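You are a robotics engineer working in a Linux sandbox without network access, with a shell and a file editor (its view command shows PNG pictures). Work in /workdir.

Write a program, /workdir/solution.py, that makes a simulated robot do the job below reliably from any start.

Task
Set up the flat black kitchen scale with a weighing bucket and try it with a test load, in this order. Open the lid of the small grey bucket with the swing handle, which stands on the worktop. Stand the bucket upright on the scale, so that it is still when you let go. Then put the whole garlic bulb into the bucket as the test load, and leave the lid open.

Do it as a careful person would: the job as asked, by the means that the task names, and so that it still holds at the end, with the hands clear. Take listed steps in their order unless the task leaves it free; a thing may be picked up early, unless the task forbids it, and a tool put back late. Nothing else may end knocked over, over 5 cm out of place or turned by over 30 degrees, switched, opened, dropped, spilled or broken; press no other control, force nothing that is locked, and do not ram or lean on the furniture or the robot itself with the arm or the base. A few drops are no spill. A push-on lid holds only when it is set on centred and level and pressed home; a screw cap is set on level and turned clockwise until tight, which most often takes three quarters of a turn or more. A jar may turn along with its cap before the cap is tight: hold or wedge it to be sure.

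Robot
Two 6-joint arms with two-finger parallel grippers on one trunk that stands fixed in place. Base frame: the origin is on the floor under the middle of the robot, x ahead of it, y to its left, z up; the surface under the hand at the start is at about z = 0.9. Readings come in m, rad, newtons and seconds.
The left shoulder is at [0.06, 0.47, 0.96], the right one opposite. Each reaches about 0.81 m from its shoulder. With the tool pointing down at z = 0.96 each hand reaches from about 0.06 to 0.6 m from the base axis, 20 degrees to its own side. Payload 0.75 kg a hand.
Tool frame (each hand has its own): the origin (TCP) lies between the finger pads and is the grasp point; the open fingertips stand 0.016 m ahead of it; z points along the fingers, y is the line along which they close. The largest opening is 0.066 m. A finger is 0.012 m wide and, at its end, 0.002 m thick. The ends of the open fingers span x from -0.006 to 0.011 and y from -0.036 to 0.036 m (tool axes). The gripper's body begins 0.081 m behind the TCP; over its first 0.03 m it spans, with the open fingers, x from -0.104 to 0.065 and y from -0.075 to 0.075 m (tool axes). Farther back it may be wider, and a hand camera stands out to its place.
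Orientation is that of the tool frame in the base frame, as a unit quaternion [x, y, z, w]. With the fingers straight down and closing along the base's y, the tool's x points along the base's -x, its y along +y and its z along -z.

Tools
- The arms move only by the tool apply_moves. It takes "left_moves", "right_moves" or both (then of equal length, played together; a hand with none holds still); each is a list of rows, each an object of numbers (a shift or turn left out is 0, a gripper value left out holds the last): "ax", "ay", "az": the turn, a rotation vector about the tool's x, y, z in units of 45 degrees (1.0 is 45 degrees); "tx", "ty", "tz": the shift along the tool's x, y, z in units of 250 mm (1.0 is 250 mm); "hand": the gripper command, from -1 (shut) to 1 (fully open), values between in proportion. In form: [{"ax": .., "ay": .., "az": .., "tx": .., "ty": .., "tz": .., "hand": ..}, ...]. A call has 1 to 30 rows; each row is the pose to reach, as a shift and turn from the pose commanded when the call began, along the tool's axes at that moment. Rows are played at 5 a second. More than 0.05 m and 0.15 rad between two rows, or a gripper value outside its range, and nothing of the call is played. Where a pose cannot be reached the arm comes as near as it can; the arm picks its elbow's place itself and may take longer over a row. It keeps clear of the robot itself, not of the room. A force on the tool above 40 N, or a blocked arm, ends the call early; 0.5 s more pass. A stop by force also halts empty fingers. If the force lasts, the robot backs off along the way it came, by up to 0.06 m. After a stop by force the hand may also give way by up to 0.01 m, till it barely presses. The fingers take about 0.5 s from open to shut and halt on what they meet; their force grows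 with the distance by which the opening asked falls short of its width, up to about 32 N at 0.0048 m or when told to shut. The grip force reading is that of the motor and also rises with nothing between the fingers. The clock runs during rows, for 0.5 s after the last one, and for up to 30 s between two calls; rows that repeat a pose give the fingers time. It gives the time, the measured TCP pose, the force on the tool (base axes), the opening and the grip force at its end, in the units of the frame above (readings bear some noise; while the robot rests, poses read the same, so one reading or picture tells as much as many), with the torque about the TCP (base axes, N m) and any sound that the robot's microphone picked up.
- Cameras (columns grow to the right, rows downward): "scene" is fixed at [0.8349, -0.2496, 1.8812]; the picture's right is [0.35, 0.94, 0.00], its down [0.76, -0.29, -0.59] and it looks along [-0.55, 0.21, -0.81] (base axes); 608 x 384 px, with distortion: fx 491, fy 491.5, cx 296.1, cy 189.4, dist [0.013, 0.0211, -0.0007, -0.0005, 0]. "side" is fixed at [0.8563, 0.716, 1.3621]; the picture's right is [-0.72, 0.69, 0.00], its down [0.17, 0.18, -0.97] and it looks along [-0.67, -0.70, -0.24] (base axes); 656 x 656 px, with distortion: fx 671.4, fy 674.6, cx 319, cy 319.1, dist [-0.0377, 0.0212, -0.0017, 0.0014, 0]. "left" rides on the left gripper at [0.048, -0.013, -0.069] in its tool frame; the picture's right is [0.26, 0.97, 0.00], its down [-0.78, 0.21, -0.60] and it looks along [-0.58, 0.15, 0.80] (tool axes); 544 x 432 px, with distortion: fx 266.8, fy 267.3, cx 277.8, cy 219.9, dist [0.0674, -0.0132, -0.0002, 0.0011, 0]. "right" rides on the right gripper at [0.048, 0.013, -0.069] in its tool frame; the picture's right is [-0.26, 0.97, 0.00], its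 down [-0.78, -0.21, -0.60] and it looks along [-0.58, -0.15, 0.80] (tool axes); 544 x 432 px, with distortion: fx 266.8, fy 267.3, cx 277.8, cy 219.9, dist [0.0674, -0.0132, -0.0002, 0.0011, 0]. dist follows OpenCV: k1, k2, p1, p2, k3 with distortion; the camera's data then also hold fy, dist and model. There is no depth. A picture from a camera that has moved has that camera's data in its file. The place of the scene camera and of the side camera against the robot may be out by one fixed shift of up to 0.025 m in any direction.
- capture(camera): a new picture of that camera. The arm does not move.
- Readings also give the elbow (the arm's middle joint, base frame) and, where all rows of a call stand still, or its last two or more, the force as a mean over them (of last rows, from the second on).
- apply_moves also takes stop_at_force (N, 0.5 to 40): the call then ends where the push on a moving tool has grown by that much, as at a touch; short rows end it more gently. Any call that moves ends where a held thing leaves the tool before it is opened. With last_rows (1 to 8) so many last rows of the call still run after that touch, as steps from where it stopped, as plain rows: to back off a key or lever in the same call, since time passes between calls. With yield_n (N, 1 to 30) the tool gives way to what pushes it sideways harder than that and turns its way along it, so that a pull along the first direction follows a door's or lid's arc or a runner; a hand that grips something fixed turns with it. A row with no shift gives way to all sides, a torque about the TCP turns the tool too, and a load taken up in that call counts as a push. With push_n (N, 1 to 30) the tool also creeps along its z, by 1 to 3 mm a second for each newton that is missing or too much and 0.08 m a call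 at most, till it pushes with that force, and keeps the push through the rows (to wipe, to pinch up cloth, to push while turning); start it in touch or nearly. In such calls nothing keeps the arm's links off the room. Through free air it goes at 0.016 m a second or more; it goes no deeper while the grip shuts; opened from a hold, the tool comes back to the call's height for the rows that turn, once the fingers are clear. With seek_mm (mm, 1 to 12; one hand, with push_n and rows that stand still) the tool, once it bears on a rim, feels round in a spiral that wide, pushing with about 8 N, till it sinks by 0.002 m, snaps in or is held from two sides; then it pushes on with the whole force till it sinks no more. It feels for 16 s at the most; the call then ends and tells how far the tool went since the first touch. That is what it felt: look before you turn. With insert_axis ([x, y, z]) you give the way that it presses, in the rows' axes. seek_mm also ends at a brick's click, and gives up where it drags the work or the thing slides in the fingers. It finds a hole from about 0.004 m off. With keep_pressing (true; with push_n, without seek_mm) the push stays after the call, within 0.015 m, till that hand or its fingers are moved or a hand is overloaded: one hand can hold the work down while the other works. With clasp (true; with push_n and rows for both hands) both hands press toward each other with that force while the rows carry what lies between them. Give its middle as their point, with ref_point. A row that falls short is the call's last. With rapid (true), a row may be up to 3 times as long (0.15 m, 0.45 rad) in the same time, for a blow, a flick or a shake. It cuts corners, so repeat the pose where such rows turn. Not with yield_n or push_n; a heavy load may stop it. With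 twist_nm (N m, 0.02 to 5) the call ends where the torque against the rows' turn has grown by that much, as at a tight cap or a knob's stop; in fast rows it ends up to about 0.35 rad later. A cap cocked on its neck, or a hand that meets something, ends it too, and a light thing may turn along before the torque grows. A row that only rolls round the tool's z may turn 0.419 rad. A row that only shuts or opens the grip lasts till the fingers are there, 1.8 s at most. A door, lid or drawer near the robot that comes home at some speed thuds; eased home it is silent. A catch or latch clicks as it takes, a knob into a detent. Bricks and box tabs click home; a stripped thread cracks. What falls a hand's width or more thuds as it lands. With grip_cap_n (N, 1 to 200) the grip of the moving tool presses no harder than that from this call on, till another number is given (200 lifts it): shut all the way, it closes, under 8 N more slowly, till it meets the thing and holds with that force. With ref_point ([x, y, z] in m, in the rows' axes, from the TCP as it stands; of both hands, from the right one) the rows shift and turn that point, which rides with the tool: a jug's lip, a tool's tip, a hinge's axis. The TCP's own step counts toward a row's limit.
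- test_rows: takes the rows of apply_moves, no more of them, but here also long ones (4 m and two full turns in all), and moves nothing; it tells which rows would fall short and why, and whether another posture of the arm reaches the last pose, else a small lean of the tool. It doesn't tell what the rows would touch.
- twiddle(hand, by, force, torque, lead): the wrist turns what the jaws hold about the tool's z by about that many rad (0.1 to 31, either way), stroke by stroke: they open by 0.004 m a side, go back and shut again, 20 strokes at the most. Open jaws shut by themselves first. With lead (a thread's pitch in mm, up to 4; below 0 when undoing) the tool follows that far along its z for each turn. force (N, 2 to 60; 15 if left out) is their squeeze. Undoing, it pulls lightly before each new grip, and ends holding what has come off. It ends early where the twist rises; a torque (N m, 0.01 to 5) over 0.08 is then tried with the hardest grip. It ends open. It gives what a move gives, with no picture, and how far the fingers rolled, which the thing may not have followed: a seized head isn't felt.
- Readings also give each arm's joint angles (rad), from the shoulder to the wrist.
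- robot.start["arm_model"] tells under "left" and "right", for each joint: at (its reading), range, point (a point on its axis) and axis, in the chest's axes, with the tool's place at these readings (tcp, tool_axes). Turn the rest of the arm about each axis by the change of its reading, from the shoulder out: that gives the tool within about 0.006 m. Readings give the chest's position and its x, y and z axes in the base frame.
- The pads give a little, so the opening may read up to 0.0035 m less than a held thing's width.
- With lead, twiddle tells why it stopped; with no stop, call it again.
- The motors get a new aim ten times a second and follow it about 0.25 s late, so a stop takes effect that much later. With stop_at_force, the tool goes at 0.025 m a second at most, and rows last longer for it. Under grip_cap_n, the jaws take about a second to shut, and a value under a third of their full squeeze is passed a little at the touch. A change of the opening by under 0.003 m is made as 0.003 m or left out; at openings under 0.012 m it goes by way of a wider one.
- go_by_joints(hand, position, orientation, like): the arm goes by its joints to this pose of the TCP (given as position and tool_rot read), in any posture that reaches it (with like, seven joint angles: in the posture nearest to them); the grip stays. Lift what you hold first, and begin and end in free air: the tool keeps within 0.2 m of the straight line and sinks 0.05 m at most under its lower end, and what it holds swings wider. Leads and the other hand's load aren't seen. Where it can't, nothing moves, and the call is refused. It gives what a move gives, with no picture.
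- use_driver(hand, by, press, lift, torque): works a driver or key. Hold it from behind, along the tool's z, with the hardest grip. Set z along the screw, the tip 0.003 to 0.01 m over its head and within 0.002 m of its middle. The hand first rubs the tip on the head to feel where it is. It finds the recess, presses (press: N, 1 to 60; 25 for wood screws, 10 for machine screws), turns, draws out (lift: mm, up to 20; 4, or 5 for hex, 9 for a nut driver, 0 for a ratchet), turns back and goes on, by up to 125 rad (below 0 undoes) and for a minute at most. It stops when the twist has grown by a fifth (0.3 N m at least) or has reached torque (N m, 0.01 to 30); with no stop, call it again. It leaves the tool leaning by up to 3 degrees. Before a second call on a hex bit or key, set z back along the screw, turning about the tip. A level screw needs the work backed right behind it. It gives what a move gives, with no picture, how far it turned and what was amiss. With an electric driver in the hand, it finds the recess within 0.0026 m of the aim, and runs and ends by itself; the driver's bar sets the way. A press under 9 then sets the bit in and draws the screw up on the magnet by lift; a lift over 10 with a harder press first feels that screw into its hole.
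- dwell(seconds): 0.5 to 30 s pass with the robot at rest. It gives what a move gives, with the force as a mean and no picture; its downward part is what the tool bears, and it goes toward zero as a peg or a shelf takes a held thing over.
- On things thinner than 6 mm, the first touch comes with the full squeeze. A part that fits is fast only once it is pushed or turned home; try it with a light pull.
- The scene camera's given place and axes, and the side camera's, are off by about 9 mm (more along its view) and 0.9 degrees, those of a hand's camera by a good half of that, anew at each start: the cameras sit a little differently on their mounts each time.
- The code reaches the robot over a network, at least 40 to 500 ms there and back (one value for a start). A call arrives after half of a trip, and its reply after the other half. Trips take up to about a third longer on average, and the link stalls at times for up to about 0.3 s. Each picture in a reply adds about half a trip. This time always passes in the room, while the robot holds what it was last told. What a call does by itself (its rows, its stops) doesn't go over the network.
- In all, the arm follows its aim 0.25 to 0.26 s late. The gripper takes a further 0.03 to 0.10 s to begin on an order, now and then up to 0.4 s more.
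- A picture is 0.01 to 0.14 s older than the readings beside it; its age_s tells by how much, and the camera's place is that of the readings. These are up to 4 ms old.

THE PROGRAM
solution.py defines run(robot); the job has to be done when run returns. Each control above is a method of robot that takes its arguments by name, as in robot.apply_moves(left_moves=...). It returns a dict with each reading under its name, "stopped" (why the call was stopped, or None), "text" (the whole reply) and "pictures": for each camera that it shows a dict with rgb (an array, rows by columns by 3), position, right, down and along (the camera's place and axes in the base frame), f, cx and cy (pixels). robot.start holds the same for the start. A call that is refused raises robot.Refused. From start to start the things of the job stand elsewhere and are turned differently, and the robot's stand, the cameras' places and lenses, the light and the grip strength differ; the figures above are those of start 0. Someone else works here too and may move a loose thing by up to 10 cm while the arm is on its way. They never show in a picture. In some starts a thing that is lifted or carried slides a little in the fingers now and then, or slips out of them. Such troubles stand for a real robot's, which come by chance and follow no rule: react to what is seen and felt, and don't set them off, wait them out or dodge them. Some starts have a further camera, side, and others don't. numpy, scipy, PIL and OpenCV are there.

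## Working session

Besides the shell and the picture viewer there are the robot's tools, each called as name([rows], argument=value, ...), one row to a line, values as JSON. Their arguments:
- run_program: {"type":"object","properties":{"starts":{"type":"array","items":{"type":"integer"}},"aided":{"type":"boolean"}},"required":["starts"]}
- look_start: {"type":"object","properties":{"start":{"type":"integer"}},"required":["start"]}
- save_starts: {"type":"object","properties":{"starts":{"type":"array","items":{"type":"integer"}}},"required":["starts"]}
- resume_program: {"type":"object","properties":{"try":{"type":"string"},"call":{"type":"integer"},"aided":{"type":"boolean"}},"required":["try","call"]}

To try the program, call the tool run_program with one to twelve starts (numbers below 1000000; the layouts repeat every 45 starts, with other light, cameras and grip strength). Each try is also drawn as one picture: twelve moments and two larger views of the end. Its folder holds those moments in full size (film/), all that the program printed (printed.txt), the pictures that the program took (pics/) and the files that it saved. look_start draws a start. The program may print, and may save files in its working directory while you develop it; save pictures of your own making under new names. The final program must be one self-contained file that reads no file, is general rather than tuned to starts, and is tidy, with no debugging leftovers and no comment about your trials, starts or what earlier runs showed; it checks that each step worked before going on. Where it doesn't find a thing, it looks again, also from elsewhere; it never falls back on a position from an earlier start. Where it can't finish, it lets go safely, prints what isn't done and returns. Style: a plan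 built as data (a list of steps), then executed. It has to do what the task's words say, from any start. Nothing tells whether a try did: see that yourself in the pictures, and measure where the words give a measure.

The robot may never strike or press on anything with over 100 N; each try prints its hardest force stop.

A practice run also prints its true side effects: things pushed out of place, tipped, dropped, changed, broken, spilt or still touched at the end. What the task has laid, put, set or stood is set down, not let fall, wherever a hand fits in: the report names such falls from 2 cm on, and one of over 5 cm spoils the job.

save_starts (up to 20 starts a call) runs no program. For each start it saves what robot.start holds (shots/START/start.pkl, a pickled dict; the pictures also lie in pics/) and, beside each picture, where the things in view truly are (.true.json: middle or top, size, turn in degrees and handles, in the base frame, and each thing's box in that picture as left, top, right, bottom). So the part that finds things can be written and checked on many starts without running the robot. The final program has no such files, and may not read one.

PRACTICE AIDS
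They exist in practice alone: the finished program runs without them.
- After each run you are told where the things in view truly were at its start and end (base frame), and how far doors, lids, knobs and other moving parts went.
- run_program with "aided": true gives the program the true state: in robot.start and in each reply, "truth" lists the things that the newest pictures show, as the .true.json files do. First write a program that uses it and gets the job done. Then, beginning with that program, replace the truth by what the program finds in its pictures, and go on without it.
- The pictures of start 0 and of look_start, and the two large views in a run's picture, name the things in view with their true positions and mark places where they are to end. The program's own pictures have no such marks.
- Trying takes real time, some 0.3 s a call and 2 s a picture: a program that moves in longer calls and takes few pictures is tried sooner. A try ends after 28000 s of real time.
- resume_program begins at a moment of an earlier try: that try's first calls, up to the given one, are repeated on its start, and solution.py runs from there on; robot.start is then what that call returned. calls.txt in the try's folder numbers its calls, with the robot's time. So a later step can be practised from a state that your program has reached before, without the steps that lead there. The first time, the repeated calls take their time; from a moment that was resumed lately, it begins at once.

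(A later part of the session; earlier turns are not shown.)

run_program(starts=[0,2,9,16,30,21], aided=true)

```text
start 0: the program ran to its end; ended at 345 s after 179 calls; force stops 0; side effects: none; picture: runs/021_start0/film.png
truly, at the start (base frame, m): food waste caddy lid middle [0.403, -0.137, 1.065], turned to -0.0 degrees (shut 0.0, open 108.0); food waste caddy middle [0.403, -0.138, 0.979], turned -175.0 degrees; kitchen scale pan top [0.512, 0.055, 0.918], turned -90.0 degrees; garlic bulb middle [0.347, 0.232, 0.926], turned -18.0 degrees; dish brush middle [0.378, -0.6, 0.92], turned -90.0 degrees; food waste caddy handle middle [0.409, -0.213, 1.025], turned to -94.0 degrees (shut -94.0, open 94.0); green bean middle [0.556, -0.482, 0.929], turned 22.0 degrees; green bean middle [0.536, -0.507, 0.908], turned 88.0 degrees; green bean middle [0.547, -0.513, 0.908], turned -92.0 degrees; green bean middle [0.561, -0.523, 0.924], turned -152.0 degrees; green bean middle [0.579, -0.499, 0.933], turned 24.0 degrees; baby corn middle [0.57, -0.378, 0.925], turned 19.0 degrees; green bean middle [0.565, -0.507, 0.915], turned 126.0 degrees; green bean middle [0.56, -0.504, 0.908], turned 97.0 degrees; baby corn middle [0.541, -0.361, 0.911], turned -85.0 degrees; green bean middle [0.573, -0.543, 0.921], turned 16.0 degrees
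truly, at the end (base frame, m): food waste caddy lid middle [0.581, -0.014, 1.144], turned to 108.0 degrees (shut 0.0, open 108.0); food waste caddy middle [0.512, 0.056, 0.997], turned -135.0 degrees; garlic bulb middle [0.531, 0.043, 0.948], turned -96.0 degrees; dish brush middle [0.378, -0.6, 0.92], turned -90.0 degrees; green bean middle [0.556, -0.482, 0.929], turned 22.0 degrees; green bean middle [0.536, -0.507, 0.908], turned 88.0 degrees; green bean middle [0.547, -0.513, 0.908], turned -92.0 degrees; green bean middle [0.561, -0.523, 0.924], turned -152.0 degrees; green bean middle [0.579, -0.499, 0.933], turned 24.0 degrees; baby corn middle [0.57, -0.378, 0.925], turned 19.0 degrees; green bean middle [0.565, -0.507, 0.915], turned 126.0 degrees; baby corn middle [0.541, -0.361, 0.911], turned -85.0 degrees; green bean middle [0.56, -0.504, 0.908], turned 97.0 degrees; green bean middle [0.573, -0.543, 0.921], turned 16.0 degrees; baby corn middle [0.578, -0.394, 0.922], turned 12.0 degrees; green bean middle [0.58, -0.532, 0.93], turned -139.0 degrees
truly, parts that move: food waste caddy lid turns from 0 (shut) to 108 (open) degrees: -0 at the start, -0 to 108 on the way, 108 at the end; food waste caddy handle turns from -94 (shut) to 94 (open) degrees: -94 at the start, -94 to 94 on the way, 94 at the end; kitchen scale tare button slides from 0 (shut) to 2 (open) mm: -0 at the start, -0 to -0 on the way, -0 at the end; kettle switch turns from 0 (shut) to 14 (open) degrees: 0 at the start, 0 to 0 on the way, 0 at the end; kettle lid turns from 0 (shut) to 82 (open) degrees: -0 at the start, -0 to -0 on the way, -0 at the end
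END calls 179 pics 60 clock 345 cpu 80

start 2: the program ran to its end; ended at 375 s after 201 calls; force stops 0; side effects: none; picture: runs/021_start2/film.png
truly, at the start (base frame, m): food waste caddy lid middle [0.539, -0.187, 1.065], turned to -0.0 degrees (shut 0.0, open 108.0); food waste caddy middle [0.539, -0.186, 0.979], turned -18.0 degrees; kitchen scale pan top [0.512, 0.055, 0.918], turned -90.0 degrees; garlic bulb middle [0.397, 0.193, 0.926], turned 136.0 degrees; dish brush middle [0.378, -0.6, 0.92], turned -90.0 degrees; green bean middle [0.556, -0.482, 0.929], turned 22.0 degrees; green bean middle [0.536, -0.507, 0.908], turned 88.0 degrees; green bean middle [0.547, -0.513, 0.908], turned -92.0 degrees; green bean middle [0.561, -0.523, 0.924], turned -152.0 degrees; green bean middle [0.579, -0.499, 0.933], turned 24.0 degrees; baby corn middle [0.57, -0.378, 0.925], turned 19.0 degrees; baby corn middle [0.541, -0.361, 0.911], turned -85.0 degrees; green bean middle [0.565, -0.507, 0.915], turned 126.0 degrees; green bean middle [0.56, -0.504, 0.908], turned 97.0 degrees; baby corn middle [0.578, -0.394, 0.922], turned 12.0 degrees; green bean middle [0.573, -0.543, 0.921], turned 16.0 degrees
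truly, at the end (base frame, m): food waste caddy lid middle [0.542, 0.15, 1.144], turned to 108.0 degrees (shut 0.0, open 108.0); food waste caddy middle [0.516, 0.055, 0.997], turned -15.0 degrees; garlic bulb middle [0.397, 0.193, 0.926], turned 136.0 degrees; dish brush middle [0.378, -0.6, 0.92], turned -90.0 degrees; green bean middle [0.556, -0.482, 0.929], turned 22.0 degrees; green bean middle [0.536, -0.507, 0.908], turned 88.0 degrees; green bean middle [0.547, -0.513, 0.908], turned -92.0 degrees; green bean middle [0.561, -0.523, 0.924], turned -152.0 degrees; green bean middle [0.579, -0.499, 0.933], turned 24.0 degrees; baby corn middle [0.57, -0.378, 0.925], turned 19.0 degrees; green bean middle [0.565, -0.507, 0.915], turned 126.0 degrees; green bean middle [0.56, -0.504, 0.908], turned 97.0 degrees; baby corn middle [0.541, -0.361, 0.911], turned -85.0 degrees; green bean middle [0.573, -0.543, 0.921], turned 16.0 degrees; green bean middle [0.58, -0.532, 0.93], turned -139.0 degrees; baby corn middle [0.578, -0.394, 0.922], turned 12.0 degrees
truly, parts that move: food waste caddy lid turns from 0 (shut) to 108 (open) degrees: -0 at the start, -0 to 108 on the way, 108 at the end; food waste caddy handle turns from -94 (shut) to 94 (open) degrees: -94 at the start, -94 to 94 on the way, 94 at the end; kitchen scale tare button slides from 0 (shut) to 2 (open) mm: -0 at the start, -0 to -0 on the way, -0 at the end; top kitchen unit drawer slides from 0 (shut) to 643 (open) mm: 0 at the start, 0 to 0 on the way, 0 at the end; kettle lid turns from 0 (shut) to 82 (open) degrees: -0 at the start, -0 to -0 on the way, -0 at the end; kettle switch turns from 0 (shut) to 14 (open) degrees: 0 at the start, 0 to 0 on the way, 0 at the end; tap spout turns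 from 0 (shut) to 60 (open) degrees: 0 at the start, 0 to 0 on the way, 0 at the end; tap lever turns from 0 (shut) to 40 (open) degrees: 0 at the start, 0 to 0 on the way, 0 at the end
END calls 201 pics 79 clock 375 cpu 81

start 9: the program ran to its end; ended at 329 s after 143 calls; force stops 0; side effects: none; picture: runs/021_start9/film.png
truly, at the start (base frame, m): food waste caddy lid middle [0.441, -0.016, 1.065], turned to -0.0 degrees (shut 0.0, open 108.0); food waste caddy middle [0.44, -0.017, 0.979], turned 157.0 degrees; kitchen scale pan top [0.562, 0.205, 0.918], turned -90.0 degrees; garlic bulb middle [0.364, 0.3, 0.926], turned 153.0 degrees; dish brush middle [0.428, -0.45, 0.92], turned -90.0 degrees; green bean middle [0.586, -0.357, 0.908], turned 88.0 degrees; tea towel middle [0.426, -0.75, 0.903], its own corners [[0.312, -0.917, 0.901], [0.317, -0.915, 0.903], [0.316, -0.908, 0.904], [0.316, -0.904, 0.906]], 27% lying open; green bean middle [0.611, -0.373, 0.924], turned -152.0 degrees; green bean middle [0.623, -0.401, 0.92], turned 18.0 degrees; green bean middle [0.597, -0.363, 0.908], turned -92.0 degrees; green bean middle [0.623, -0.393, 0.921], turned 16.0 degrees; green bean middle [0.606, -0.332, 0.929], turned 22.0 degrees; green bean middle [0.622, -0.425, 0.908], turned 175.0 degrees; green bean middle [0.63, -0.382, 0.93], turned -139.0 degrees; green bean middle [0.631, -0.383, 0.922], turned 12.0 degrees; green bean middle [0.61, -0.354, 0.908], turned 97.0 degrees
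truly, at the end (base frame, m): food waste caddy lid middle [0.536, 0.109, 1.144], turned to 108.0 degrees (shut 0.0, open 108.0); food waste caddy middle [0.56, 0.204, 0.997], turned 166.0 degrees; kitchen scale pan top [0.562, 0.205, 0.918], turned -90.0 degrees; garlic bulb middle [0.521, 0.213, 0.939], turned -117.0 degrees; dish brush middle [0.428, -0.45, 0.92], turned -90.0 degrees; food waste caddy handle middle [0.578, 0.277, 1.043], turned to 94.0 degrees (shut -94.0, open 94.0); green bean middle [0.586, -0.357, 0.908], turned 88.0 degrees; tea towel middle [0.426, -0.75, 0.903], its own corners [[0.312, -0.917, 0.901], [0.317, -0.915, 0.903], [0.316, -0.908, 0.904], [0.316, -0.904, 0.906]], 27% lying open; green bean middle [0.611, -0.373, 0.924], turned -152.0 degrees; green bean middle [0.623, -0.401, 0.92], turned 18.0 degrees; green bean middle [0.597, -0.363, 0.908], turned -92.0 degrees; green bean middle [0.623, -0.393, 0.921], turned 16.0 degrees; green bean middle [0.606, -0.332, 0.929], turned 22.0 degrees; green bean middle [0.622, -0.425, 0.908], turned 175.0 degrees; green bean middle [0.63, -0.382, 0.93], turned -139.0 degrees; green bean middle [0.631, -0.383, 0.922], turned 12.0 degrees
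truly, parts that move: food waste caddy lid turns from 0 (shut) to 108 (open) degrees: -0 at the start, -0 to 108 on the way, 108 at the end; food waste caddy handle turns from -94 (shut) to 94 (open) degrees: -94 at the start, -94 to 94 on the way, 94 at the end; kitchen scale tare button slides from 0 (shut) to 2 (open) mm: -0 at the start, -0 to -0 on the way, -0 at the end; top kitchen unit drawer slides from 0 (shut) to 643 (open) mm: 0 at the start, 0 to 0 on the way, 0 at the end; kettle switch turns from 0 (shut) to 14 (open) degrees: 0 at the start, 0 to 0 on the way, 0 at the end; kettle lid turns from 0 (shut) to 82 (open) degrees: -0 at the start, -0 to -0 on the way, -0 at the end
END calls 143 pics 48 clock 329 cpu 80

start 16: the program ran to its end; ended at 339 s after 169 calls; force stops 0; side effects: none; picture: runs/021_start16/film.png
truly, at the start (base frame, m): food waste caddy lid middle [0.612, -0.103, 1.065], turned to -0.0 degrees (shut 0.0, open 108.0); food waste caddy middle [0.611, -0.102, 0.979], turned 51.0 degrees; kitchen scale pan top [0.562, 0.105, 0.918], turned -90.0 degrees; garlic bulb middle [0.433, 0.311, 0.926], turned -131.0 degrees; dish brush middle [0.428, -0.55, 0.92], turned -90.0 degrees; green bean middle [0.586, -0.457, 0.908], turned 88.0 degrees; green bean middle [0.606, -0.432, 0.929], turned 22.0 degrees; green bean middle [0.597, -0.463, 0.908], turned -92.0 degrees; green bean middle [0.611, -0.473, 0.924], turned -152.0 degrees; green bean middle [0.629, -0.449, 0.933], turned 24.0 degrees; green bean middle [0.623, -0.493, 0.921], turned 16.0 degrees; green bean middle [0.623, -0.501, 0.92], turned 18.0 degrees; green bean middle [0.61, -0.454, 0.908], turned 97.0 degrees; green bean middle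 [0.615, -0.457, 0.915], turned 126.0 degrees; green bean middle [0.63, -0.482, 0.93], turned -139.0 degrees; green bean middle [0.631, -0.483, 0.922], turned 12.0 degrees
truly, at the end (base frame, m): food waste caddy lid middle [0.566, 0.206, 1.144], turned to 108.0 degrees (shut 0.0, open 108.0); food waste caddy middle [0.566, 0.109, 0.997], turned 0.0 degrees; garlic bulb middle [0.433, 0.311, 0.926], turned -131.0 degrees; dish brush middle [0.428, -0.55, 0.92], turned -90.0 degrees; green bean middle [0.586, -0.457, 0.908], turned 88.0 degrees; green bean middle [0.606, -0.432, 0.929], turned 22.0 degrees; green bean middle [0.597, -0.463, 0.908], turned -92.0 degrees; green bean middle [0.611, -0.473, 0.924], turned -152.0 degrees; green bean middle [0.629, -0.449, 0.933], turned 24.0 degrees; green bean middle [0.623, -0.493, 0.921], turned 16.0 degrees; green bean middle [0.623, -0.501, 0.92], turned 18.0 degrees; green bean middle [0.61, -0.454, 0.908], turned 97.0 degrees; green bean middle [0.615, -0.457, 0.915], turned 126.0 degrees; green bean middle [0.63, -0.482, 0.93], turned -139.0 degrees; green bean middle [0.631, -0.483, 0.922], turned 12.0 degrees; green bean middle [0.631, -0.467, 0.923], turned -176.0 degrees
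truly, parts that move: food waste caddy lid turns from 0 (shut) to 108 (open) degrees: -0 at the start, -0 to 108 on the way, 108 at the end; food waste caddy handle turns from -94 (shut) to 94 (open) degrees: -94 at the start, -94 to 94 on the way, 94 at the end; kitchen scale tare button slides from 0 (shut) to 2 (open) mm: -0 at the start, -0 to -0 on the way, -0 at the end; kettle switch turns from 0 (shut) to 14 (open) degrees: 0 at the start, 0 to 0 on the way, 0 at the end; kettle lid turns from 0 (shut) to 82 (open) degrees: -0 at the start, -0 to -0 on the way, -0 at the end; top kitchen unit drawer slides from 0 (shut) to 643 (open) mm: 0 at the start, 0 to 0 on the way, 0 at the end
END calls 169 pics 70 clock 339 cpu 77

start 30: the program ran to its end; ended at 304 s after 131 calls; force stops 0; side effects: none; picture: runs/021_start30/film.png
truly, at the start (base frame, m): food waste caddy lid middle [0.571, -0.262, 1.065], turned to -0.0 degrees (shut 0.0, open 108.0); food waste caddy middle [0.572, -0.263, 0.979], turned -122.0 degrees; kitchen scale pan top [0.512, -0.045, 0.918], turned -90.0 degrees; garlic bulb middle [0.421, 0.155, 0.926], turned -133.0 degrees; baby corn middle [0.541, -0.461, 0.911], turned -85.0 degrees; baby corn middle [0.554, -0.458, 0.917], turned -84.0 degrees; baby corn middle [0.57, -0.478, 0.925], turned 19.0 degrees; baby corn middle [0.578, -0.494, 0.922], turned 12.0 degrees; green bean middle [0.556, -0.582, 0.929], turned 22.0 degrees; dish brush middle [0.378, -0.7, 0.92], turned -90.0 degrees; baby corn middle [0.567, -0.444, 0.91], turned -62.0 degrees; green bean middle [0.536, -0.607, 0.908], turned 88.0 degrees; green bean middle [0.547, -0.613, 0.908], turned -92.0 degrees; baby corn middle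 [0.587, -0.46, 0.915], turned 115.0 degrees; green bean middle [0.579, -0.599, 0.933], turned 24.0 degrees; green bean middle [0.594, -0.563, 0.929], turned 7.0 degrees
truly, at the end (base frame, m): food waste caddy lid middle [0.592, -0.093, 1.144], turned to 108.0 degrees (shut 0.0, open 108.0); food waste caddy middle [0.507, -0.045, 0.997], turned -119.0 degrees; kitchen scale pan top [0.512, -0.045, 0.918], turned -90.0 degrees; garlic bulb middle [0.492, -0.059, 0.942], turned 40.0 degrees; baby corn middle [0.541, -0.461, 0.911], turned -85.0 degrees; baby corn middle [0.554, -0.458, 0.917], turned -84.0 degrees; baby corn middle [0.57, -0.478, 0.925], turned 19.0 degrees; dish brush middle [0.378, -0.7, 0.92], turned -90.0 degrees; baby corn middle [0.578, -0.494, 0.922], turned 12.0 degrees; green bean middle [0.556, -0.582, 0.929], turned 22.0 degrees; baby corn middle [0.567, -0.444, 0.91], turned -62.0 degrees; green bean middle [0.536, -0.607, 0.908], turned 88.0 degrees; green bean middle [0.547, -0.613, 0.908], turned -92.0 degrees; baby corn middle [0.587, -0.46, 0.915], turned 115.0 degrees; green bean middle [0.579, -0.599, 0.933], turned 24.0 degrees; green bean middle [0.594, -0.563, 0.929], turned 7.0 degrees
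truly, parts that move: food waste caddy lid turns from 0 (shut) to 108 (open) degrees: -0 at the start, -0 to 108 on the way, 108 at the end; food waste caddy handle turns from -94 (shut) to 94 (open) degrees: -94 at the start, -94 to 94 on the way, 94 at the end; kitchen scale tare button slides from 0 (shut) to 2 (open) mm: -0 at the start, -0 to -0 on the way, -0 at the end; kettle switch turns from 0 (shut) to 14 (open) degrees: 0 at the start, 0 to 0 on the way, 0 at the end; kettle lid turns from 0 (shut) to 82 (open) degrees: -0 at the start, -0 to -0 on the way, -0 at the end; tap spout turns from 0 (shut) to 60 (open) degrees: 0 at the start, 0 to 0 on the way, 0 at the end
END calls 131 pics 45 clock 304 cpu 68

start 21: the program ran to its end; ended at 571 s after 271 calls; force stops 6, the hardest at 40 N; side effects: none; picture: runs/021_start21/film.png
truly, at the start (base frame, m): food waste caddy lid middle [0.513, -0.205, 1.065], turned to -0.0 degrees (shut 0.0, open 108.0); food waste caddy middle [0.513, -0.204, 0.979], turned 7.0 degrees; kitchen scale pan top [0.562, 0.005, 0.918], turned -90.0 degrees; garlic bulb middle [0.393, 0.249, 0.926], turned -6.0 degrees; dish brush middle [0.428, -0.65, 0.92], turned -90.0 degrees; baby corn middle [0.591, -0.411, 0.911], turned -85.0 degrees; green bean middle [0.606, -0.532, 0.929], turned 22.0 degrees; green bean middle [0.586, -0.557, 0.908], turned 88.0 degrees; baby corn middle [0.62, -0.428, 0.925], turned 19.0 degrees; baby corn middle [0.604, -0.408, 0.917], turned -84.0 degrees; green bean middle [0.597, -0.563, 0.908], turned -92.0 degrees; baby corn middle [0.628, -0.444, 0.922], turned 12.0 degrees; green bean middle [0.611, -0.573, 0.924], turned -152.0 degrees; green bean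 middle [0.629, -0.549, 0.933], turned 24.0 degrees; baby corn middle [0.617, -0.394, 0.91], turned -62.0 degrees; green bean middle [0.61, -0.554, 0.908], turned 97.0 degrees
truly, at the end (base frame, m): food waste caddy lid middle [0.585, 0.099, 1.144], turned to 108.0 degrees (shut 0.0, open 108.0); food waste caddy middle [0.56, 0.004, 0.997], turned -14.0 degrees; kitchen scale pan top [0.562, 0.005, 0.918], turned -90.0 degrees; garlic bulb middle [0.523, 0.027, 0.943], turned -97.0 degrees; dish brush middle [0.428, -0.65, 0.92], turned -90.0 degrees; green bean middle [0.606, -0.532, 0.929], turned 22.0 degrees; baby corn middle [0.591, -0.411, 0.911], turned -85.0 degrees; green bean middle [0.586, -0.557, 0.908], turned 88.0 degrees; baby corn middle [0.62, -0.428, 0.925], turned 19.0 degrees; baby corn middle [0.604, -0.408, 0.917], turned -84.0 degrees; green bean middle [0.597, -0.563, 0.908], turned -92.0 degrees; baby corn middle [0.628, -0.444, 0.922], turned 12.0 degrees; green bean middle [0.611, -0.573, 0.924], turned -152.0 degrees; green bean middle [0.629, -0.549, 0.933], turned 24.0 degrees; green bean middle [0.61, -0.554, 0.908], turned 97.0 degrees; green bean middle [0.615, -0.557, 0.915], turned 126.0 degrees
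truly, parts that move: food waste caddy lid turns from 0 (shut) to 108 (open) degrees: -0 at the start, -0 to 108 on the way, 108 at the end; food waste caddy handle turns from -94 (shut) to 94 (open) degrees: -94 at the start, -94 to 94 on the way, 94 at the end; kitchen scale tare button slides from 0 (shut) to 2 (open) mm: -0 at the start, -0 to -0 on the way, -0 at the end; top kitchen unit drawer slides from 0 (shut) to 643 (open) mm: 0 at the start, 0 to 0 on the way, 0 at the end; kettle switch turns from 0 (shut) to 14 (open) degrees: 0 at the start, 0 to 0 on the way, 0 at the end; kettle lid turns from 0 (shut) to 82 (open) degrees: -0 at the start, -0 to -0 on the way, -0 at the end
END calls 271 pics 70 clock 571 cpu 99
```

```bash
cd /workdir; cat > tools/lg.sh <<'E'
#!/bin/bash
# short log: no rows, no routine watches
for d in "$@"; do echo "== $d"; grep -v " rows \| clock " $d/log.txt | awk '/^find the/{c++} !(c==1 && /watch .* OK/ && !seen) {print} /^(turn|swing)/{seen=1}' | sed -E 's/ 0\./ ./g; s/-0\./-./g; s/watch //; s/ cpu.*//' | cut -c1-170; done
E
chmod +x tools/lg.sh; tools/lg.sh runs/021_start2 runs/021_start21
```

```text
== runs/021_start2
   #1 taken 
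   #2 taken 
find the things
   #3 taken 
   #4 taken 
   #5 taken 
   #6 taken 
   #7 right joints allow a turn about the tool's z of [2.793, -3.142]
   #8 taken 
   #9 right joints allow a turn about the tool's z of [4.887, -1.047]
   #10 taken 
   #11 right joints allow a turn about the tool's z of [5.411, -.524]
   #12 taken 
   #13 right joints allow a turn about the tool's z of [4.189, -1.745]
   #14 taken 
   #15 right joints allow a turn about the tool's z of [2.967, -2.967]
   #16 left joints allow a turn about the tool's z of [4.538, -1.396]
   #17 taken 
   #18 left joints allow a turn about the tool's z of [5.76, -.175]
   #19 taken 
   #20 left joints allow a turn about the tool's z of [2.269, -3.665]
   #21 right_mean force [6.21, .29, 2.89]
   #21 left_mean force [5.58, -8.96, -1.05]
   #21 left joints allow a turn about the tool's z of [2.269, -3.665]
   #22 taken 
   #23 left joints allow a turn about the tool's z of [0.524, -5.411]
   #24 taken 
   #25 taken 
   #26 taken 
   #27 left joints allow a turn about the tool's z of [0.524, -5.411]
   #28 taken 
   #29 taken 
   #30 taken 
   #31 taken 
   #32 taken 
   #33 left joints allow a turn about the tool's z of [0.175, -5.76]
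   #34 taken 
   #34 est .539 -.185 .900 tab -107 lid 0 handle 94 | TRUE .539 -.186 .900 tab -108 tilt 0 lid -.0 handle -94.0
swing the handle under the tab
   way right+ merit .32 spare .35 #79
   #35 left joints allow a turn about the tool's z of [2.618, -3.316]
   #36 left joints allow a turn about the tool's z of [2.967, -2.967]
   #37 right joints allow a turn about the tool's z of [2.967, -2.967]
   #38 taken 
   #38 bucket right OK .59/193/1 .60/195/1 moved .7
   #39 right_mean force [-5.87, -20.71, -5.16]
   #39 left_mean force [8.94, -.01, 4.49]
   #39 right joints allow a turn about the tool's z of [2.967, -2.967]
   #40 right joints allow a turn about the tool's z of [2.793, -3.142]
   #41 right joints allow a turn about the tool's z of [2.793, -3.142]
   #42 right joints allow a turn about the tool's z of [2.793, -3.142]
   #43 right joints allow a turn about the tool's z of [2.793, -3.142]
   #44 right joints allow a turn about the tool's z of [2.793, -3.142]
   #45 right joints allow a turn about the tool's z of [2.967, -2.967]
   #46 right joints allow a turn about the tool's z of [2.967, -2.967]
   #47 right joints allow a turn about the tool's z of [3.84, -2.269]
   #48 taken 
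   #49 taken 
   #49 bucket right OK .51/244/1 .60/293/2 .60/293/1 moved 15.8
   #49 est .546 -.182 .900 tab -113 lid 0 handle -94 | TRUE .545 -.183 .900 tab -114 tilt 0 lid -.0 handle 94.0
spring the lid's catch
   way right+ merit .33 spare .35 #9
   #50 right joints allow a turn about the tool's z of [3.491, -2.443]
   #51 right joints allow a turn about the tool's z of [3.491, -2.443]
   #52 taken 
   #52 bucket right OK .75/321/2 .75/322/1 moved 1.3
   #53 right_mean force [-1.22, -.86, 4.77]
   #53 left_mean force [3.34, .17, .99]
   #53 right joints allow a turn about the tool's z of [3.491, -2.443]
   #54 right joints allow a turn about the tool's z of [3.665, -2.443]
   #55 right joints allow a turn about the tool's z of [3.665, -2.269]
   #56 right joints allow a turn about the tool's z of [3.665, -2.269]
   #57 right joints allow a turn about the tool's z of [3.665, -2.269]
   #58 right joints allow a turn about the tool's z of [3.665, -2.269]
   #59 right joints allow a turn about the tool's z of [3.665, -2.269]
   #60 right_mean force [-11.56, -2.3, 1.19]
   #60 left_mean force [3.04, .21, 1.0]
   #60 right joints allow a turn about the tool's z of [3.665, -2.269]
   #61 right_mean force [-7.83, -1.29, -1.1]
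   #61 left_mean force [2.6, -.11, 1.05]
   #61 right joints allow a turn about the tool's z of [3.665, -2.269]
   #62 right_mean force [1.51, -1.56, -4.59]
   #62 left_mean force [2.68, -.19, .82]
   #62 right joints allow a turn about the tool's z of [3.665, -2.443]
   #63 right_mean force [1.14, -.79, -6.73]
   #63 left_mean force [2.56, .07, .72]
   #63 right joints allow a turn about the tool's z of [3.665, -2.443]
   #64 right_mean force [3.21, -1.18, -5.89]
   #64 left_mean force [2.62, .33, .94]
   #64 right joints allow a turn about the tool's z of [3.665, -2.443]
   #65 right joints allow a turn about the tool's z of [3.665, -2.443]
   #66 right joints allow a turn about the tool's z of [3.491, -2.443]
   #67 taken 
   #67 bucket right OK .70/325/0 .75/326/0 .75/326/0 moved 4.1
   #68 taken 
   slit 21 [5.5 6.5 6.5 5.5 5.  6.5 5.5 6.5 6.  5.5 6.  5.5 5.5 6.  5.  5.  5.  7.  6.  6.  6. ]
   #68 est .548 -.180 .900 tab -114 lid 2 handle -94 | TRUE .548 -.181 .900 tab -114 tilt 0 lid 2.6 handle 94.0
open the lid
   way right+ merit .35 spare .35 #11
   #69 right joints allow a turn about the tool's z of [3.316, -2.618]
   #70 taken 
   #70 bucket right OK .76/319/1 .76/319/0 moved .7
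   #71 taken 
   slit 21 [3.5 5.  5.  2.5 3.  4.  4.  4.  5.  4.  4.  4.  4.  4.  3.  3.5 2.5 5.5 5.  5.5 5. ]
   #72 right_mean force [1.87, .15, -7.12]
   #72 left_mean force [2.39, .31, .85]
   #72 right joints allow a turn about the tool's z of [3.316, -2.618]
   #73 right joints allow a turn about the tool's z of [3.316, -2.618]
   #74 right joints allow a turn about the tool's z of [3.316, -2.618]
   #75 right joints allow a turn about the tool's z of [2.967, -2.967]
   #76 right joints allow a turn about the tool's z of [2.618, -3.316]
   #77 right joints allow a turn about the tool's z of [2.793, -3.142]
   #78 right joints allow a turn about the tool's z of [2.967, -3.142]
   #79 taken 
   #80 taken 
   #80 bucket right OK .44/313/1 .44/314/3 .61/430/3 .60/430/3 moved 1.1
   #80 est .548 -.180 .901 tab -114 lid 108 handle -94 | TRUE .547 -.181 .900 tab -114 tilt 0 lid 108.0 handle 94.0
turn the lid toward a hand that reaches the scale
   way right+ merit -.01 spare .35 #26
   #81 right joints allow a turn about the tool's z of [2.618, -3.491]
   #82 taken 
   #82 bucket right OK .68/361/1 .69/361/0 moved 1.4
   #83 right_mean force [-.3, 1.1, 4.43]
   #83 left_mean force [1.31, -.05, .42]
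   #83 right joints allow a turn about the tool's z of [2.618, -3.491]
   #84 right joints allow a turn about the tool's z of [2.443, -3.665]
   #85 right joints allow a turn about the tool's z of [2.443, -3.665]
   #86 right joints allow a turn about the tool's z of [2.443, -3.491]
   #87 right joints allow a turn about the tool's z of [2.443, -3.665]
   #88 right joints allow a turn about the tool's z of [2.443, -3.665]
   #89 right_mean force [-7.59, -9.04, .83]
   #89 left_mean force [0.89, -.08, .56]
   #89 right joints allow a turn about the tool's z of [2.443, -3.665]
   #90 right joints allow a turn about the tool's z of [2.269, -3.665]
   #91 right_mean force [0.0, -13.06, .97]
   #91 left_mean force [0.81, .2, .4]
   #91 right joints allow a turn about the tool's z of [2.269, -3.665]
   #92 right joints allow a turn about the tool's z of [2.269, -3.665]
   #93 right joints allow a turn about the tool's z of [2.094, -3.84]
   #94 taken 
   #95 taken 
   #95 bucket right OK .61/398/3 .61/398/3 moved 2.3
   #95 est .402 -.159 .900 tab -119 lid 108 handle -94 | TRUE .402 -.160 .900 tab -119 tilt 0 lid 108.0 handle 94.0
stand the bucket on the scale
   way left+ merit .23 spare .35 #12
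   #96 right joints allow a turn about the tool's z of [2.967, -2.967]
   #97 left joints allow a turn about the tool's z of [2.094, -4.014]
   #98 left joints allow a turn about the tool's z of [2.094, -4.014]
   #99 taken 
   #99 bucket left OK .65/321/3 .65/321/1 moved 1.4
   #100 right_mean force [7.91, .62, 3.87]
   #100 left_mean force [-.13, -1.42, 4.76]
   #100 left joints allow a turn about the tool's z of [2.094, -4.014]
   #101 left joints allow a turn about the tool's z of [2.094, -4.014]
   #102 left joints allow a turn about the tool's z of [2.094, -4.014]
   #103 right joints allow a turn about the tool's z of [4.887, -1.222]
   #104 taken 
   #105 taken 
   #105 scale right NO .00/0/0 .00/0/0 moved .0
   #106 taken 
   #106 scale scene NO .95/21/0 .95/22/0 moved .0
   #107 taken 
   #107 scale side OK .88/140/2 .88/140/2 moved .5
   #108 left joints allow a turn about the tool's z of [1.92, -4.189]
   #109 right_mean force [-7.43, -6.16, -5.15]
   #109 left_mean force [-8.37, 12.69, -.81]
   #109 left joints allow a turn about the tool's z of [1.92, -4.189]
   #110 left joints allow a turn about the tool's z of [1.571, -4.363]
   #111 left joints allow a turn about the tool's z of [1.571, -4.363]
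   #112 left joints allow a turn about the tool's z of [1.571, -4.363]
   #113 right_mean force [-4.54, -3.16, -1.89]
   #113 left_mean force [12.98, -13.1, -4.39]
   #113 left joints allow a turn about the tool's z of [1.92, -4.014]
   #114 taken 
   #115 taken 
   #115 scale right OK .92/56/0 .92/56/0 moved .5
   #116 left joints allow a turn about the tool's z of [2.094, -4.014]
   #117 left joints allow a turn about the tool's z of [2.094, -4.014]
   #118 left joints allow a turn about the tool's z of [2.094, -4.014]
   #119 taken 
   #120 left joints allow a turn about the tool's z of [2.094, -3.84]
   #121 right_mean force [-3.5, -2.37, -1.41]
   #121 left_mean force [0.08, .75, 5.44]
   #121 left joints allow a turn about the tool's z of [2.094, -3.84]
   #122 right_mean force [-3.1, -2.18, -1.18]
   #122 left_mean force [-1.37, -.06, -1.09]
   #122 left joints allow a turn about the tool's z of [2.094, -3.84]
   #123 right_mean force [-3.15, -2.18, -1.28]
   #123 left_mean force [-.62, -.18, .39]
   #123 left joints allow a turn about the tool's z of [2.094, -3.84]
   #124 left joints allow a turn about the tool's z of [2.094, -3.84]
   #125 taken 
   #125 bucket right OK .63/366/0 .63/366/0 moved 2.3
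   #125 est .516 .056 .918 tab -105 lid 108 handle -94 | TRUE .516 .055 .918 tab -105 tilt 0 lid 108.0 handle 94.0
put the garlic into the bucket
   #126 right joints allow a turn about the tool's z of [2.967, -2.967]
   #127 left joints allow a turn about the tool's z of [1.222, -4.712]
   #128 taken 
   #128 est .516 .056 .918 tab -105 lid 108 handle -94 | TRUE .516 .055 .918 tab -105 tilt 0 lid 108.0 handle 94.0
  the garlic is not where it was
put the garlic into the bucket
   #129 taken 
   #130 taken 
   #131 left joints allow a turn about the tool's z of [1.571, -4.363]
   #132 taken 
   #133 left joints allow a turn about the tool's z of [1.222, -4.712]
   #134 taken 
   #134 est .516 .056 .918 tab -105 lid 108 handle -94 | TRUE .516 .055 .918 tab -105 tilt 0 lid 108.0 handle 94.0
  the garlic is not where it was
put the garlic into the bucket
   #135 taken 
   #136 taken 
   #137 left joints allow a turn about the tool's z of [1.396, -4.712]
   #138 taken 
   #139 left joints allow a turn about the tool's z of [0.873, -5.236]
   #140 taken 
   #141 left joints allow a turn about the tool's z of [0.873, -5.236]
   #142 left joints allow a turn about the tool's z of [0.873, -5.236]
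   #143 taken 
   #143 est .516 .056 .918 tab -105 lid 108 handle -94 | TRUE .516 .055 .918 tab -105 tilt 0 lid 108.0 handle 94.0
  the garlic is not where it was
   #144 right_mean force [5.92, .33, 2.0]
   #144 left_mean force [-.21, -.57, 5.92]
   #144 left joints allow a turn about the tool's z of [0.873, -5.236]
   #145 left joints allow a turn about the tool's z of [0.873, -5.236]
put the garlic into the bucket
   #146 taken 
   #147 taken 
   #148 left joints allow a turn about the tool's z of [1.047, -4.887]
   #149 taken 
   #150 left joints allow a turn about the tool's z of [1.92, -4.014]
   #151 taken 
   #152 left joints allow a turn about the tool's z of [1.571, -4.363]
   #153 taken 
   #154 left joints allow a turn about the tool's z of [2.967, -2.967]
   #155 right joints allow a turn about the tool's z of [1.745, -4.363]
   #156 taken 
   #157 taken 
   #158 right joints allow a turn about the tool's z of [2.967, -2.967]
   #159 left joints allow a turn about the tool's z of [3.491, -2.618]
   #160 taken 
   #161 left joints allow a turn about the tool's z of [4.712, -1.222]
   #162 taken 
   #163 left joints allow a turn about the tool's z of [4.712, -1.222]
   #164 left joints allow a turn about the tool's z of [4.712, -1.222]
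   #165 taken 
   #165 est .516 .056 .918 tab -105 lid 108 handle -94 | TRUE .516 .055 .918 tab -105 tilt 0 lid 108.0 handle 94.0
  the garlic is not where it was
   #166 right_mean force [-4.66, -.32, -4.32]
   #166 left_mean force [1.86, .02, 6.23]
   #166 left joints allow a turn about the tool's z of [4.712, -1.222]
   #167 left joints allow a turn about the tool's z of [4.712, -1.222]
put the garlic into the bucket
   #168 taken 
   #169 taken 
   #170 left joints allow a turn about the tool's z of [4.712, -1.222]
   #171 taken 
   #172 left joints allow a turn about the tool's z of [4.712, -1.222]
   #173 taken 
   #174 left joints allow a turn about the tool's z of [4.712, -1.222]
   #175 left joints allow a turn about the tool's z of [4.712, -1.222]
   #176 taken 
   #176 est .516 .056 .918 tab -105 lid 108 handle -94 | TRUE .516 .055 .918 tab -105 tilt 0 lid 108.0 handle 94.0
  the garlic is not where it was
   #177 right_mean force [-2.68, -.15, -1.68]
   #177 left_mean force [2.69, -.16, 6.54]
   #177 left joints allow a turn about the tool's z of [4.712, -1.222]
   #178 left joints allow a turn about the tool's z of [4.712, -1.222]
put the garlic into the bucket
   #179 taken 
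   #180 taken 
   #181 left joints allow a turn about the tool's z of [4.189, -1.745]
   #182 taken 
   #183 left joints allow a turn about the tool's z of [4.712, -1.222]
   #184 taken 
   #185 left joints allow a turn about the tool's z of [4.712, -1.222]
   #186 left joints allow a turn about the tool's z of [4.712, -1.222]
   #187 taken 
   #187 est .516 .056 .918 tab -105 lid 108 handle -94 | TRUE .516 .055 .918 tab -105 tilt 0 lid 108.0 handle 94.0
  the garlic is not where it was
   #188 right_mean force [-1.83, -.04, -.83]
   #188 left_mean force [2.01, .35, 6.56]
   #188 left joints allow a turn about the tool's z of [4.712, -1.222]
   #189 left joints allow a turn about the tool's z of [4.712, -1.222]
put the garlic into the bucket
   #190 taken 
   #191 taken 
   #192 left joints allow a turn about the tool's z of [5.236, -.698]
   #193 taken 
   #194 left joints allow a turn about the tool's z of [5.585, -.349]
   #195 taken 
   #196 left joints allow a turn about the tool's z of [5.585, -.349]
   #197 left joints allow a turn about the tool's z of [5.585, -.524]
   #198 taken 
   #198 est .516 .056 .918 tab -105 lid 108 handle -94 | TRUE .516 .055 .918 tab -105 tilt 0 lid 108.0 handle 94.0
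  the garlic is not where it was
   #199 right_mean force [-1.47, -.23, -.35]
   #199 left_mean force [1.3, -1.12, 6.51]
   #199 left joints allow a turn about the tool's z of [5.585, -.524]
   #200 left joints allow a turn about the tool's z of [5.585, -.349]
   #201 left joints allow a turn about the tool's z of [2.967, -3.142]
< truncated lines 304-608 >
... a turn about the tool's z of [2.094, -4.014]
   #161 stops so far 4, the hardest at 40 N
   #161 right joints allow a turn about the tool's z of [1.92, -4.014]
   #162 taken 
   #163 taken 
   #163 scale right NO .90/38/2 .96/35/0 moved .0
   #164 taken 
   #164 scale scene OK .90/52/0 .90/52/0 moved .1
   #165 stops so far 4, the hardest at 40 N
   #165 left joints allow a turn about the tool's z of [1.745, -4.363]
   #166 left_mean force [-7.49, 8.93, .28]
   #166 right_mean force [-2.51, -4.18, -.69]
   #166 stops so far 4, the hardest at 40 N
   #166 left joints allow a turn about the tool's z of [1.745, -4.363]
   #167 stops so far 4, the hardest at 40 N
   #167 left joints allow a turn about the tool's z of [1.396, -4.712]
   #168 stops so far 4, the hardest at 40 N
   #168 left joints allow a turn about the tool's z of [1.396, -4.712]
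   #169 stops so far 4, the hardest at 40 N
   #169 left joints allow a turn about the tool's z of [1.396, -4.712]
   #170 stops so far 4, the hardest at 40 N
   #170 left joints allow a turn about the tool's z of [1.396, -4.712]
   #171 STOP stopped in row 3 (left hand): the force on the tool passed its limit at 40 N (the readings are from after the stop); the commanded pose is now the measured o
   #171 stops so far 5, the hardest at 40 N
   #171 stopped in row 3 (left hand) the force on the tool passed its limit at 40 N (the readings are from after the stop); the commanded pose is now the measured one
   #171 left joints allow a turn about the tool's z of [1.396, -4.712]
   #172 stops so far 5, the hardest at 40 N
   #172 left joints allow a turn about the tool's z of [1.396, -4.538]
   #173 STOP stopped in row 1 (left hand): the force on the tool passed its limit at 40 N (the readings are from after the stop); the commanded pose is now the measured o
   #173 stopped in row 1 (left hand) the force on the tool passed its limit at 40 N (the readings are from after the stop); the commanded pose is now the measured one
   #173 stops so far 6, the hardest at 40 N
   #173 left joints allow a turn about the tool's z of [1.396, -4.538]
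   #173 est .519 -.130 .909 tab -114 lid 108 handle -94 | TRUE .525 -.129 .910 tab -114 tilt 3 lid 108.0 handle 94.0
  the left arm was stopped: stopped in row 1 (left hand): the force on the tool passed its limit at 40 N (the readings are from after the stop); the commanded pose is now
   #174 left_mean force [4.31, -5.65, 2.48]
   #174 right_mean force [-.22, .12, -.31]
   #174 stops so far 6, the hardest at 40 N
   #174 left joints allow a turn about the tool's z of [1.396, -4.538]
   #175 stops so far 6, the hardest at 40 N
   #175 left joints allow a turn about the tool's z of [1.571, -4.363]
stand the bucket on the scale
   way left+ merit .25 spare .35 #12
   #176 stops so far 6, the hardest at 40 N
   #176 right joints allow a turn about the tool's z of [2.967, -2.967]
   #177 stops so far 6, the hardest at 40 N
   #177 left joints allow a turn about the tool's z of [1.92, -4.014]
   #178 taken 
   #178 bucket left OK .73/202/6 .73/202/6 moved 22.1
   #179 left_mean force [8.44, -12.99, -.04]
   #179 right_mean force [9.01, .59, 6.4]
   #179 stops so far 6, the hardest at 40 N
   #179 left joints allow a turn about the tool's z of [1.92, -4.014]
   #180 stops so far 6, the hardest at 40 N
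   #180 left joints allow a turn about the tool's z of [1.396, -4.712]
   #181 stops so far 6, the hardest at 40 N
   #181 left joints allow a turn about the tool's z of [1.396, -4.538]
   #182 stops so far 6, the hardest at 40 N
   #182 left joints allow a turn about the tool's z of [1.396, -4.538]
   #183 stops so far 6, the hardest at 40 N
   #183 left joints allow a turn about the tool's z of [1.396, -4.538]
   #184 stops so far 6, the hardest at 40 N
   #184 right joints allow a turn about the tool's z of [2.793, -3.142]
   #185 taken 
   #186 taken 
   #186 scale right NO .95/22/1 .99/22/0 moved .0
   #187 taken 
   #187 scale scene OK .86/50/0 .87/50/0 moved .2
   #187 est .523 -.124 .911 tab -112 lid 108 handle -94 | TRUE .525 -.138 .894 tab -112 tilt 10 lid 108.0 handle 94.0
  the left arm can't follow a straight way
   #188 left_mean force [6.28, -11.93, 1.83]
   #188 right_mean force [-6.11, -7.35, -5.27]
   #188 stops so far 6, the hardest at 40 N
   #188 left joints allow a turn about the tool's z of [1.396, -4.538]
   #189 stops so far 6, the hardest at 40 N
   #189 left joints allow a turn about the tool's z of [1.571, -4.538]
turn the lid toward a hand that reaches the scale
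   way right+ merit .00 spare .35 #26
   #190 stops so far 6, the hardest at 40 N
   #190 left joints allow a turn about the tool's z of [2.967, -2.967]
   #191 left_mean force [7.67, -1.43, 3.23]
   #191 right_mean force [-2.99, -3.16, -1.63]
   #191 stops so far 6, the hardest at 40 N
   #191 left joints allow a turn about the tool's z of [2.967, -2.967]
   #192 stops so far 6, the hardest at 40 N
   #192 right joints allow a turn about the tool's z of [2.269, -3.665]
   #193 taken 
   #193 bucket right OK .73/350/1 .73/350/6 moved 1.9
   #194 left_mean force [6.2, -.97, 2.48]
   #194 right_mean force [0.32, 3.19, 4.67]
   #194 stops so far 6, the hardest at 40 N
   #194 right joints allow a turn about the tool's z of [2.269, -3.665]
   #195 stops so far 6, the hardest at 40 N
   #195 right joints allow a turn about the tool's z of [2.269, -3.84]
   #196 stops so far 6, the hardest at 40 N
   #196 right joints allow a turn about the tool's z of [2.269, -3.84]
   #197 stops so far 6, the hardest at 40 N
   #197 right joints allow a turn about the tool's z of [2.269, -3.84]
   #198 stops so far 6, the hardest at 40 N
   #198 right joints allow a turn about the tool's z of [2.269, -3.665]
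   #199 stops so far 6, the hardest at 40 N
   #199 right joints allow a turn about the tool's z of [2.269, -3.84]
   #200 left_mean force [4.81, -1.07, 1.72]
   #200 right_mean force [-5.58, -7.41, 1.15]
   #200 stops so far 6, the hardest at 40 N
   #200 right joints allow a turn about the tool's z of [2.269, -3.84]
   #201 stops so far 6, the hardest at 40 N
   #201 right joints allow a turn about the tool's z of [2.269, -3.665]
   #202 left_mean force [4.18, -.51, 1.39]
   #202 right_mean force [4.26, 10.81, -2.37]
   #202 stops so far 6, the hardest at 40 N
   #202 right joints allow a turn about the tool's z of [2.269, -3.665]
   #203 stops so far 6, the hardest at 40 N
   #203 right joints allow a turn about the tool's z of [2.269, -3.665]
   #204 stops so far 6, the hardest at 40 N
   #204 right joints allow a turn about the tool's z of [2.269, -3.84]
   #205 taken 
   #206 taken 
   #206 bucket right OK .66/401/1 .66/401/1 moved 13.3
   #206 est .448 -.179 .900 tab -122 lid 108 handle -94 | TRUE .451 -.180 .900 tab -123 tilt 0 lid 108.0 handle 94.0
stand the bucket on the scale
   way left- merit .22 spare .34 #12
   #207 stops so far 6, the hardest at 40 N
   #207 right joints allow a turn about the tool's z of [2.967, -2.967]
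   #208 left hand out of reach, approached as far as the arm can row 23 (row 23: joint 6 at its end (1 is at the shoulder); short by .01 m and .14 rad)
   #208 stops so far 6, the hardest at 40 N
   #208 left joints allow a turn about the tool's z of [6.283, -.175]
   #209 left_mean force [-1.11, -.11, 4.13]
   #209 right_mean force [3.55, 1.13, -3.88]
   #209 stops so far 6, the hardest at 40 N
   #209 left joints allow a turn about the tool's z of [6.283, -.175]
   #209 est .448 -.179 .900 tab -122 lid 108 handle -94 | TRUE .451 -.180 .900 tab -123 tilt 0 lid 108.0 handle 94.0
  the left arm took another posture
stand the bucket on the scale
   way left- merit .23 spare .34 #12
   #210 stops so far 6, the hardest at 40 N
   #210 left joints allow a turn about the tool's z of [5.236, -.698]
   #211 taken 
   #211 bucket left OK .67/279/1 .67/280/0 moved .7
   #212 left_mean force [1.73, -1.43, 4.45]
   #212 right_mean force [4.05, .74, -.86]
   #212 stops so far 6, the hardest at 40 N
   #212 left joints allow a turn about the tool's z of [5.236, -.698]
   #213 stops so far 6, the hardest at 40 N
   #213 left joints allow a turn about the tool's z of [5.236, -.698]
   #214 stops so far 6, the hardest at 40 N
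   #214 left joints allow a turn about the tool's z of [5.236, -.873]
   #215 stops so far 6, the hardest at 40 N
   #215 left joints allow a turn about the tool's z of [5.236, -.698]
   #216 stops so far 6, the hardest at 40 N
   #216 left joints allow a turn about the tool's z of [5.236, -.873]
   #217 stops so far 6, the hardest at 40 N
   #217 right joints allow a turn about the tool's z of [2.443, -3.491]
   #218 taken 
   #219 taken 
   #219 scale right NO .00/0/0 .00/0/0 moved .0
   #220 taken 
   #220 scale scene OK .90/59/0 .90/60/0 moved .3
   #221 stops so far 6, the hardest at 40 N
   #221 left joints allow a turn about the tool's z of [4.887, -1.222]
   #222 left_mean force [-10.62, 15.49, -.54]
   #222 right_mean force [0.11, -.74, 3.49]
   #222 stops so far 6, the hardest at 40 N
   #222 left joints allow a turn about the tool's z of [4.887, -1.222]
   #223 stops so far 6, the hardest at 40 N
   #223 left joints allow a turn about the tool's z of [4.538, -1.571]
   #224 stops so far 6, the hardest at 40 N
   #224 left joints allow a turn about the tool's z of [4.538, -1.396]
   #225 stops so far 6, the hardest at 40 N
   #225 left joints allow a turn about the tool's z of [4.538, -1.396]
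   #226 stops so far 6, the hardest at 40 N
   #226 left joints allow a turn about the tool's z of [4.538, -1.396]
   #227 left_mean force [16.38, -14.04, -2.9]
   #227 right_mean force [-1.61, -.24, .82]
   #227 stops so far 6, the hardest at 40 N
   #227 left joints allow a turn about the tool's z of [5.061, -1.047]
   #228 taken 
   #229 taken 
   #229 scale right OK .89/67/1 .90/67/0 moved .9
   #230 stops so far 6, the hardest at 40 N
   #230 left joints allow a turn about the tool's z of [5.061, -.873]
   #231 stops so far 6, the hardest at 40 N
   #231 left joints allow a turn about the tool's z of [5.061, -.873]
   #232 stops so far 6, the hardest at 40 N
   #232 left joints allow a turn about the tool's z of [5.061, -.873]
   #233 taken 
   #234 stops so far 6, the hardest at 40 N
   #234 left joints allow a turn about the tool's z of [5.236, -.873]
   #235 left_mean force [2.05, -.05, 5.77]
   #235 right_mean force [-1.43, -.07, .47]
   #235 stops so far 6, the hardest at 40 N
   #235 left joints allow a turn about the tool's z of [5.061, -.873]
   #236 left_mean force [-.82, 2.02, 2.79]
   #236 right_mean force [-1.48, -.11, .18]
   #236 stops so far 6, the hardest at 40 N
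   #236 left joints allow a turn about the tool's z of [5.061, -.873]
   #237 left_mean force [-4.65, 5.25, .88]
   #237 right_mean force [-1.4, .07, .29]
   #237 stops so far 6, the hardest at 40 N
   #237 left joints allow a turn about the tool's z of [5.061, -.873]
   #238 stops so far 6, the hardest at 40 N
   #238 left joints allow a turn about the tool's z of [5.236, -.873]
   #239 taken 
   #239 bucket right OK .76/283/0 .76/283/0 moved 3.1
   #239 est .559 .005 .918 tab -104 lid 108 handle -94 | TRUE .560 .004 .918 tab -104 tilt 0 lid 108.0 handle 94.0
put the garlic into the bucket
   #240 stops so far 6, the hardest at 40 N
   #240 right joints allow a turn about the tool's z of [2.967, -2.967]
   #241 stops so far 6, the hardest at 40 N
   #241 left joints allow a turn about the tool's z of [5.411, -.524]
   #242 taken 
   #243 stops so far 6, the hardest at 40 N
   #243 left joints allow a turn about the tool's z of [5.411, -.524]
   #244 stops so far 6, the hardest at 40 N
   #244 left joints allow a turn about the tool's z of [5.411, -.524]
   #245 stops so far 6, the hardest at 40 N
   #245 left joints allow a turn about the tool's z of [5.411, -.524]
   #246 stops so far 6, the hardest at 40 N
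   #246 left joints allow a turn about the tool's z of [5.411, -.524]
   #247 taken 
   #248 stops so far 6, the hardest at 40 N
   #248 left joints allow a turn about the tool's z of [5.411, -.524]
   #249 stops so far 6, the hardest at 40 N
   #249 left joints allow a turn about the tool's z of [5.411, -.524]
   #250 stops so far 6, the hardest at 40 N
   #250 left joints allow a turn about the tool's z of [5.411, -.524]
   #251 stops so far 6, the hardest at 40 N
   #251 left joints allow a turn about the tool's z of [5.411, -.524]
   #252 stops so far 6, the hardest at 40 N
   #252 left joints allow a turn about the tool's z of [5.411, -.698]
   #253 left_mean force [0.49, 1.23, 4.13]
   #253 right_mean force [3.96, -.37, 1.4]
   #253 stops so far 6, the hardest at 40 N
   #253 left joints allow a turn about the tool's z of [5.411, -.698]
   #254 stops so far 6, the hardest at 40 N
   #254 left joints allow a turn about the tool's z of [5.411, -.524]
   #255 stops so far 6, the hardest at 40 N
   #255 left joints allow a turn about the tool's z of [4.538, -1.571]
   #256 stops so far 6, the hardest at 40 N
   #256 left joints allow a turn about the tool's z of [4.014, -1.92]
   #257 stops so far 6, the hardest at 40 N
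   #257 left joints allow a turn about the tool's z of [4.014, -1.92]
   #258 stops so far 6, the hardest at 40 N
   #258 left joints allow a turn about the tool's z of [4.014, -1.92]
   #259 stops so far 6, the hardest at 40 N
   #259 left joints allow a turn about the tool's z of [4.014, -1.92]
   #260 stops so far 6, the hardest at 40 N
   #260 left joints allow a turn about the tool's z of [4.014, -1.92]
   #261 heard thud
   #261 right_mean force [2.9, -.38, 1.14]
   #261 left joints allow a turn about the tool's z of [4.014, -1.92]
   #261 left_mean force [5.54, -8.13, -.72]
   #261 stops so far 6, the hardest at 40 N
   #262 stops so far 6, the hardest at 40 N
   #262 left joints allow a turn about the tool's z of [4.014, -1.92]
   #262 est .559 .005 .918 tab -104 lid 108 handle -94 | TRUE .560 .004 .918 tab -104 tilt 0 lid 108.0 handle 94.0
check the result and clear the hands
   #263 stops so far 6, the hardest at 40 N
   #263 left joints allow a turn about the tool's z of [2.967, -2.967]
   #264 stops so far 6, the hardest at 40 N
   #264 right joints allow a turn about the tool's z of [5.411, -.698]
   #265 stops so far 6, the hardest at 40 N
   #265 right joints allow a turn about the tool's z of [5.585, -.524]
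   #266 taken 
   #267 stops so far 6, the hardest at 40 N
   #267 right joints allow a turn about the tool's z of [5.411, -.524]
   #268 taken 
   #269 taken 
   #269 bucket right OK .53/275/3 .65/396/0 .65/397/0 moved 2.0
   #270 stops so far 6, the hardest at 40 N
   #270 right joints allow a turn about the tool's z of [3.142, -2.793]
   #271 stops so far 6, the hardest at 40 N
   #271 right joints allow a turn about the tool's z of [2.967, -2.967]
   #271 est .558 .006 .918 tab -104 lid 108 handle -94 | TRUE .560 .004 .918 tab -104 tilt 0 lid 108.0 handle 94.0
```

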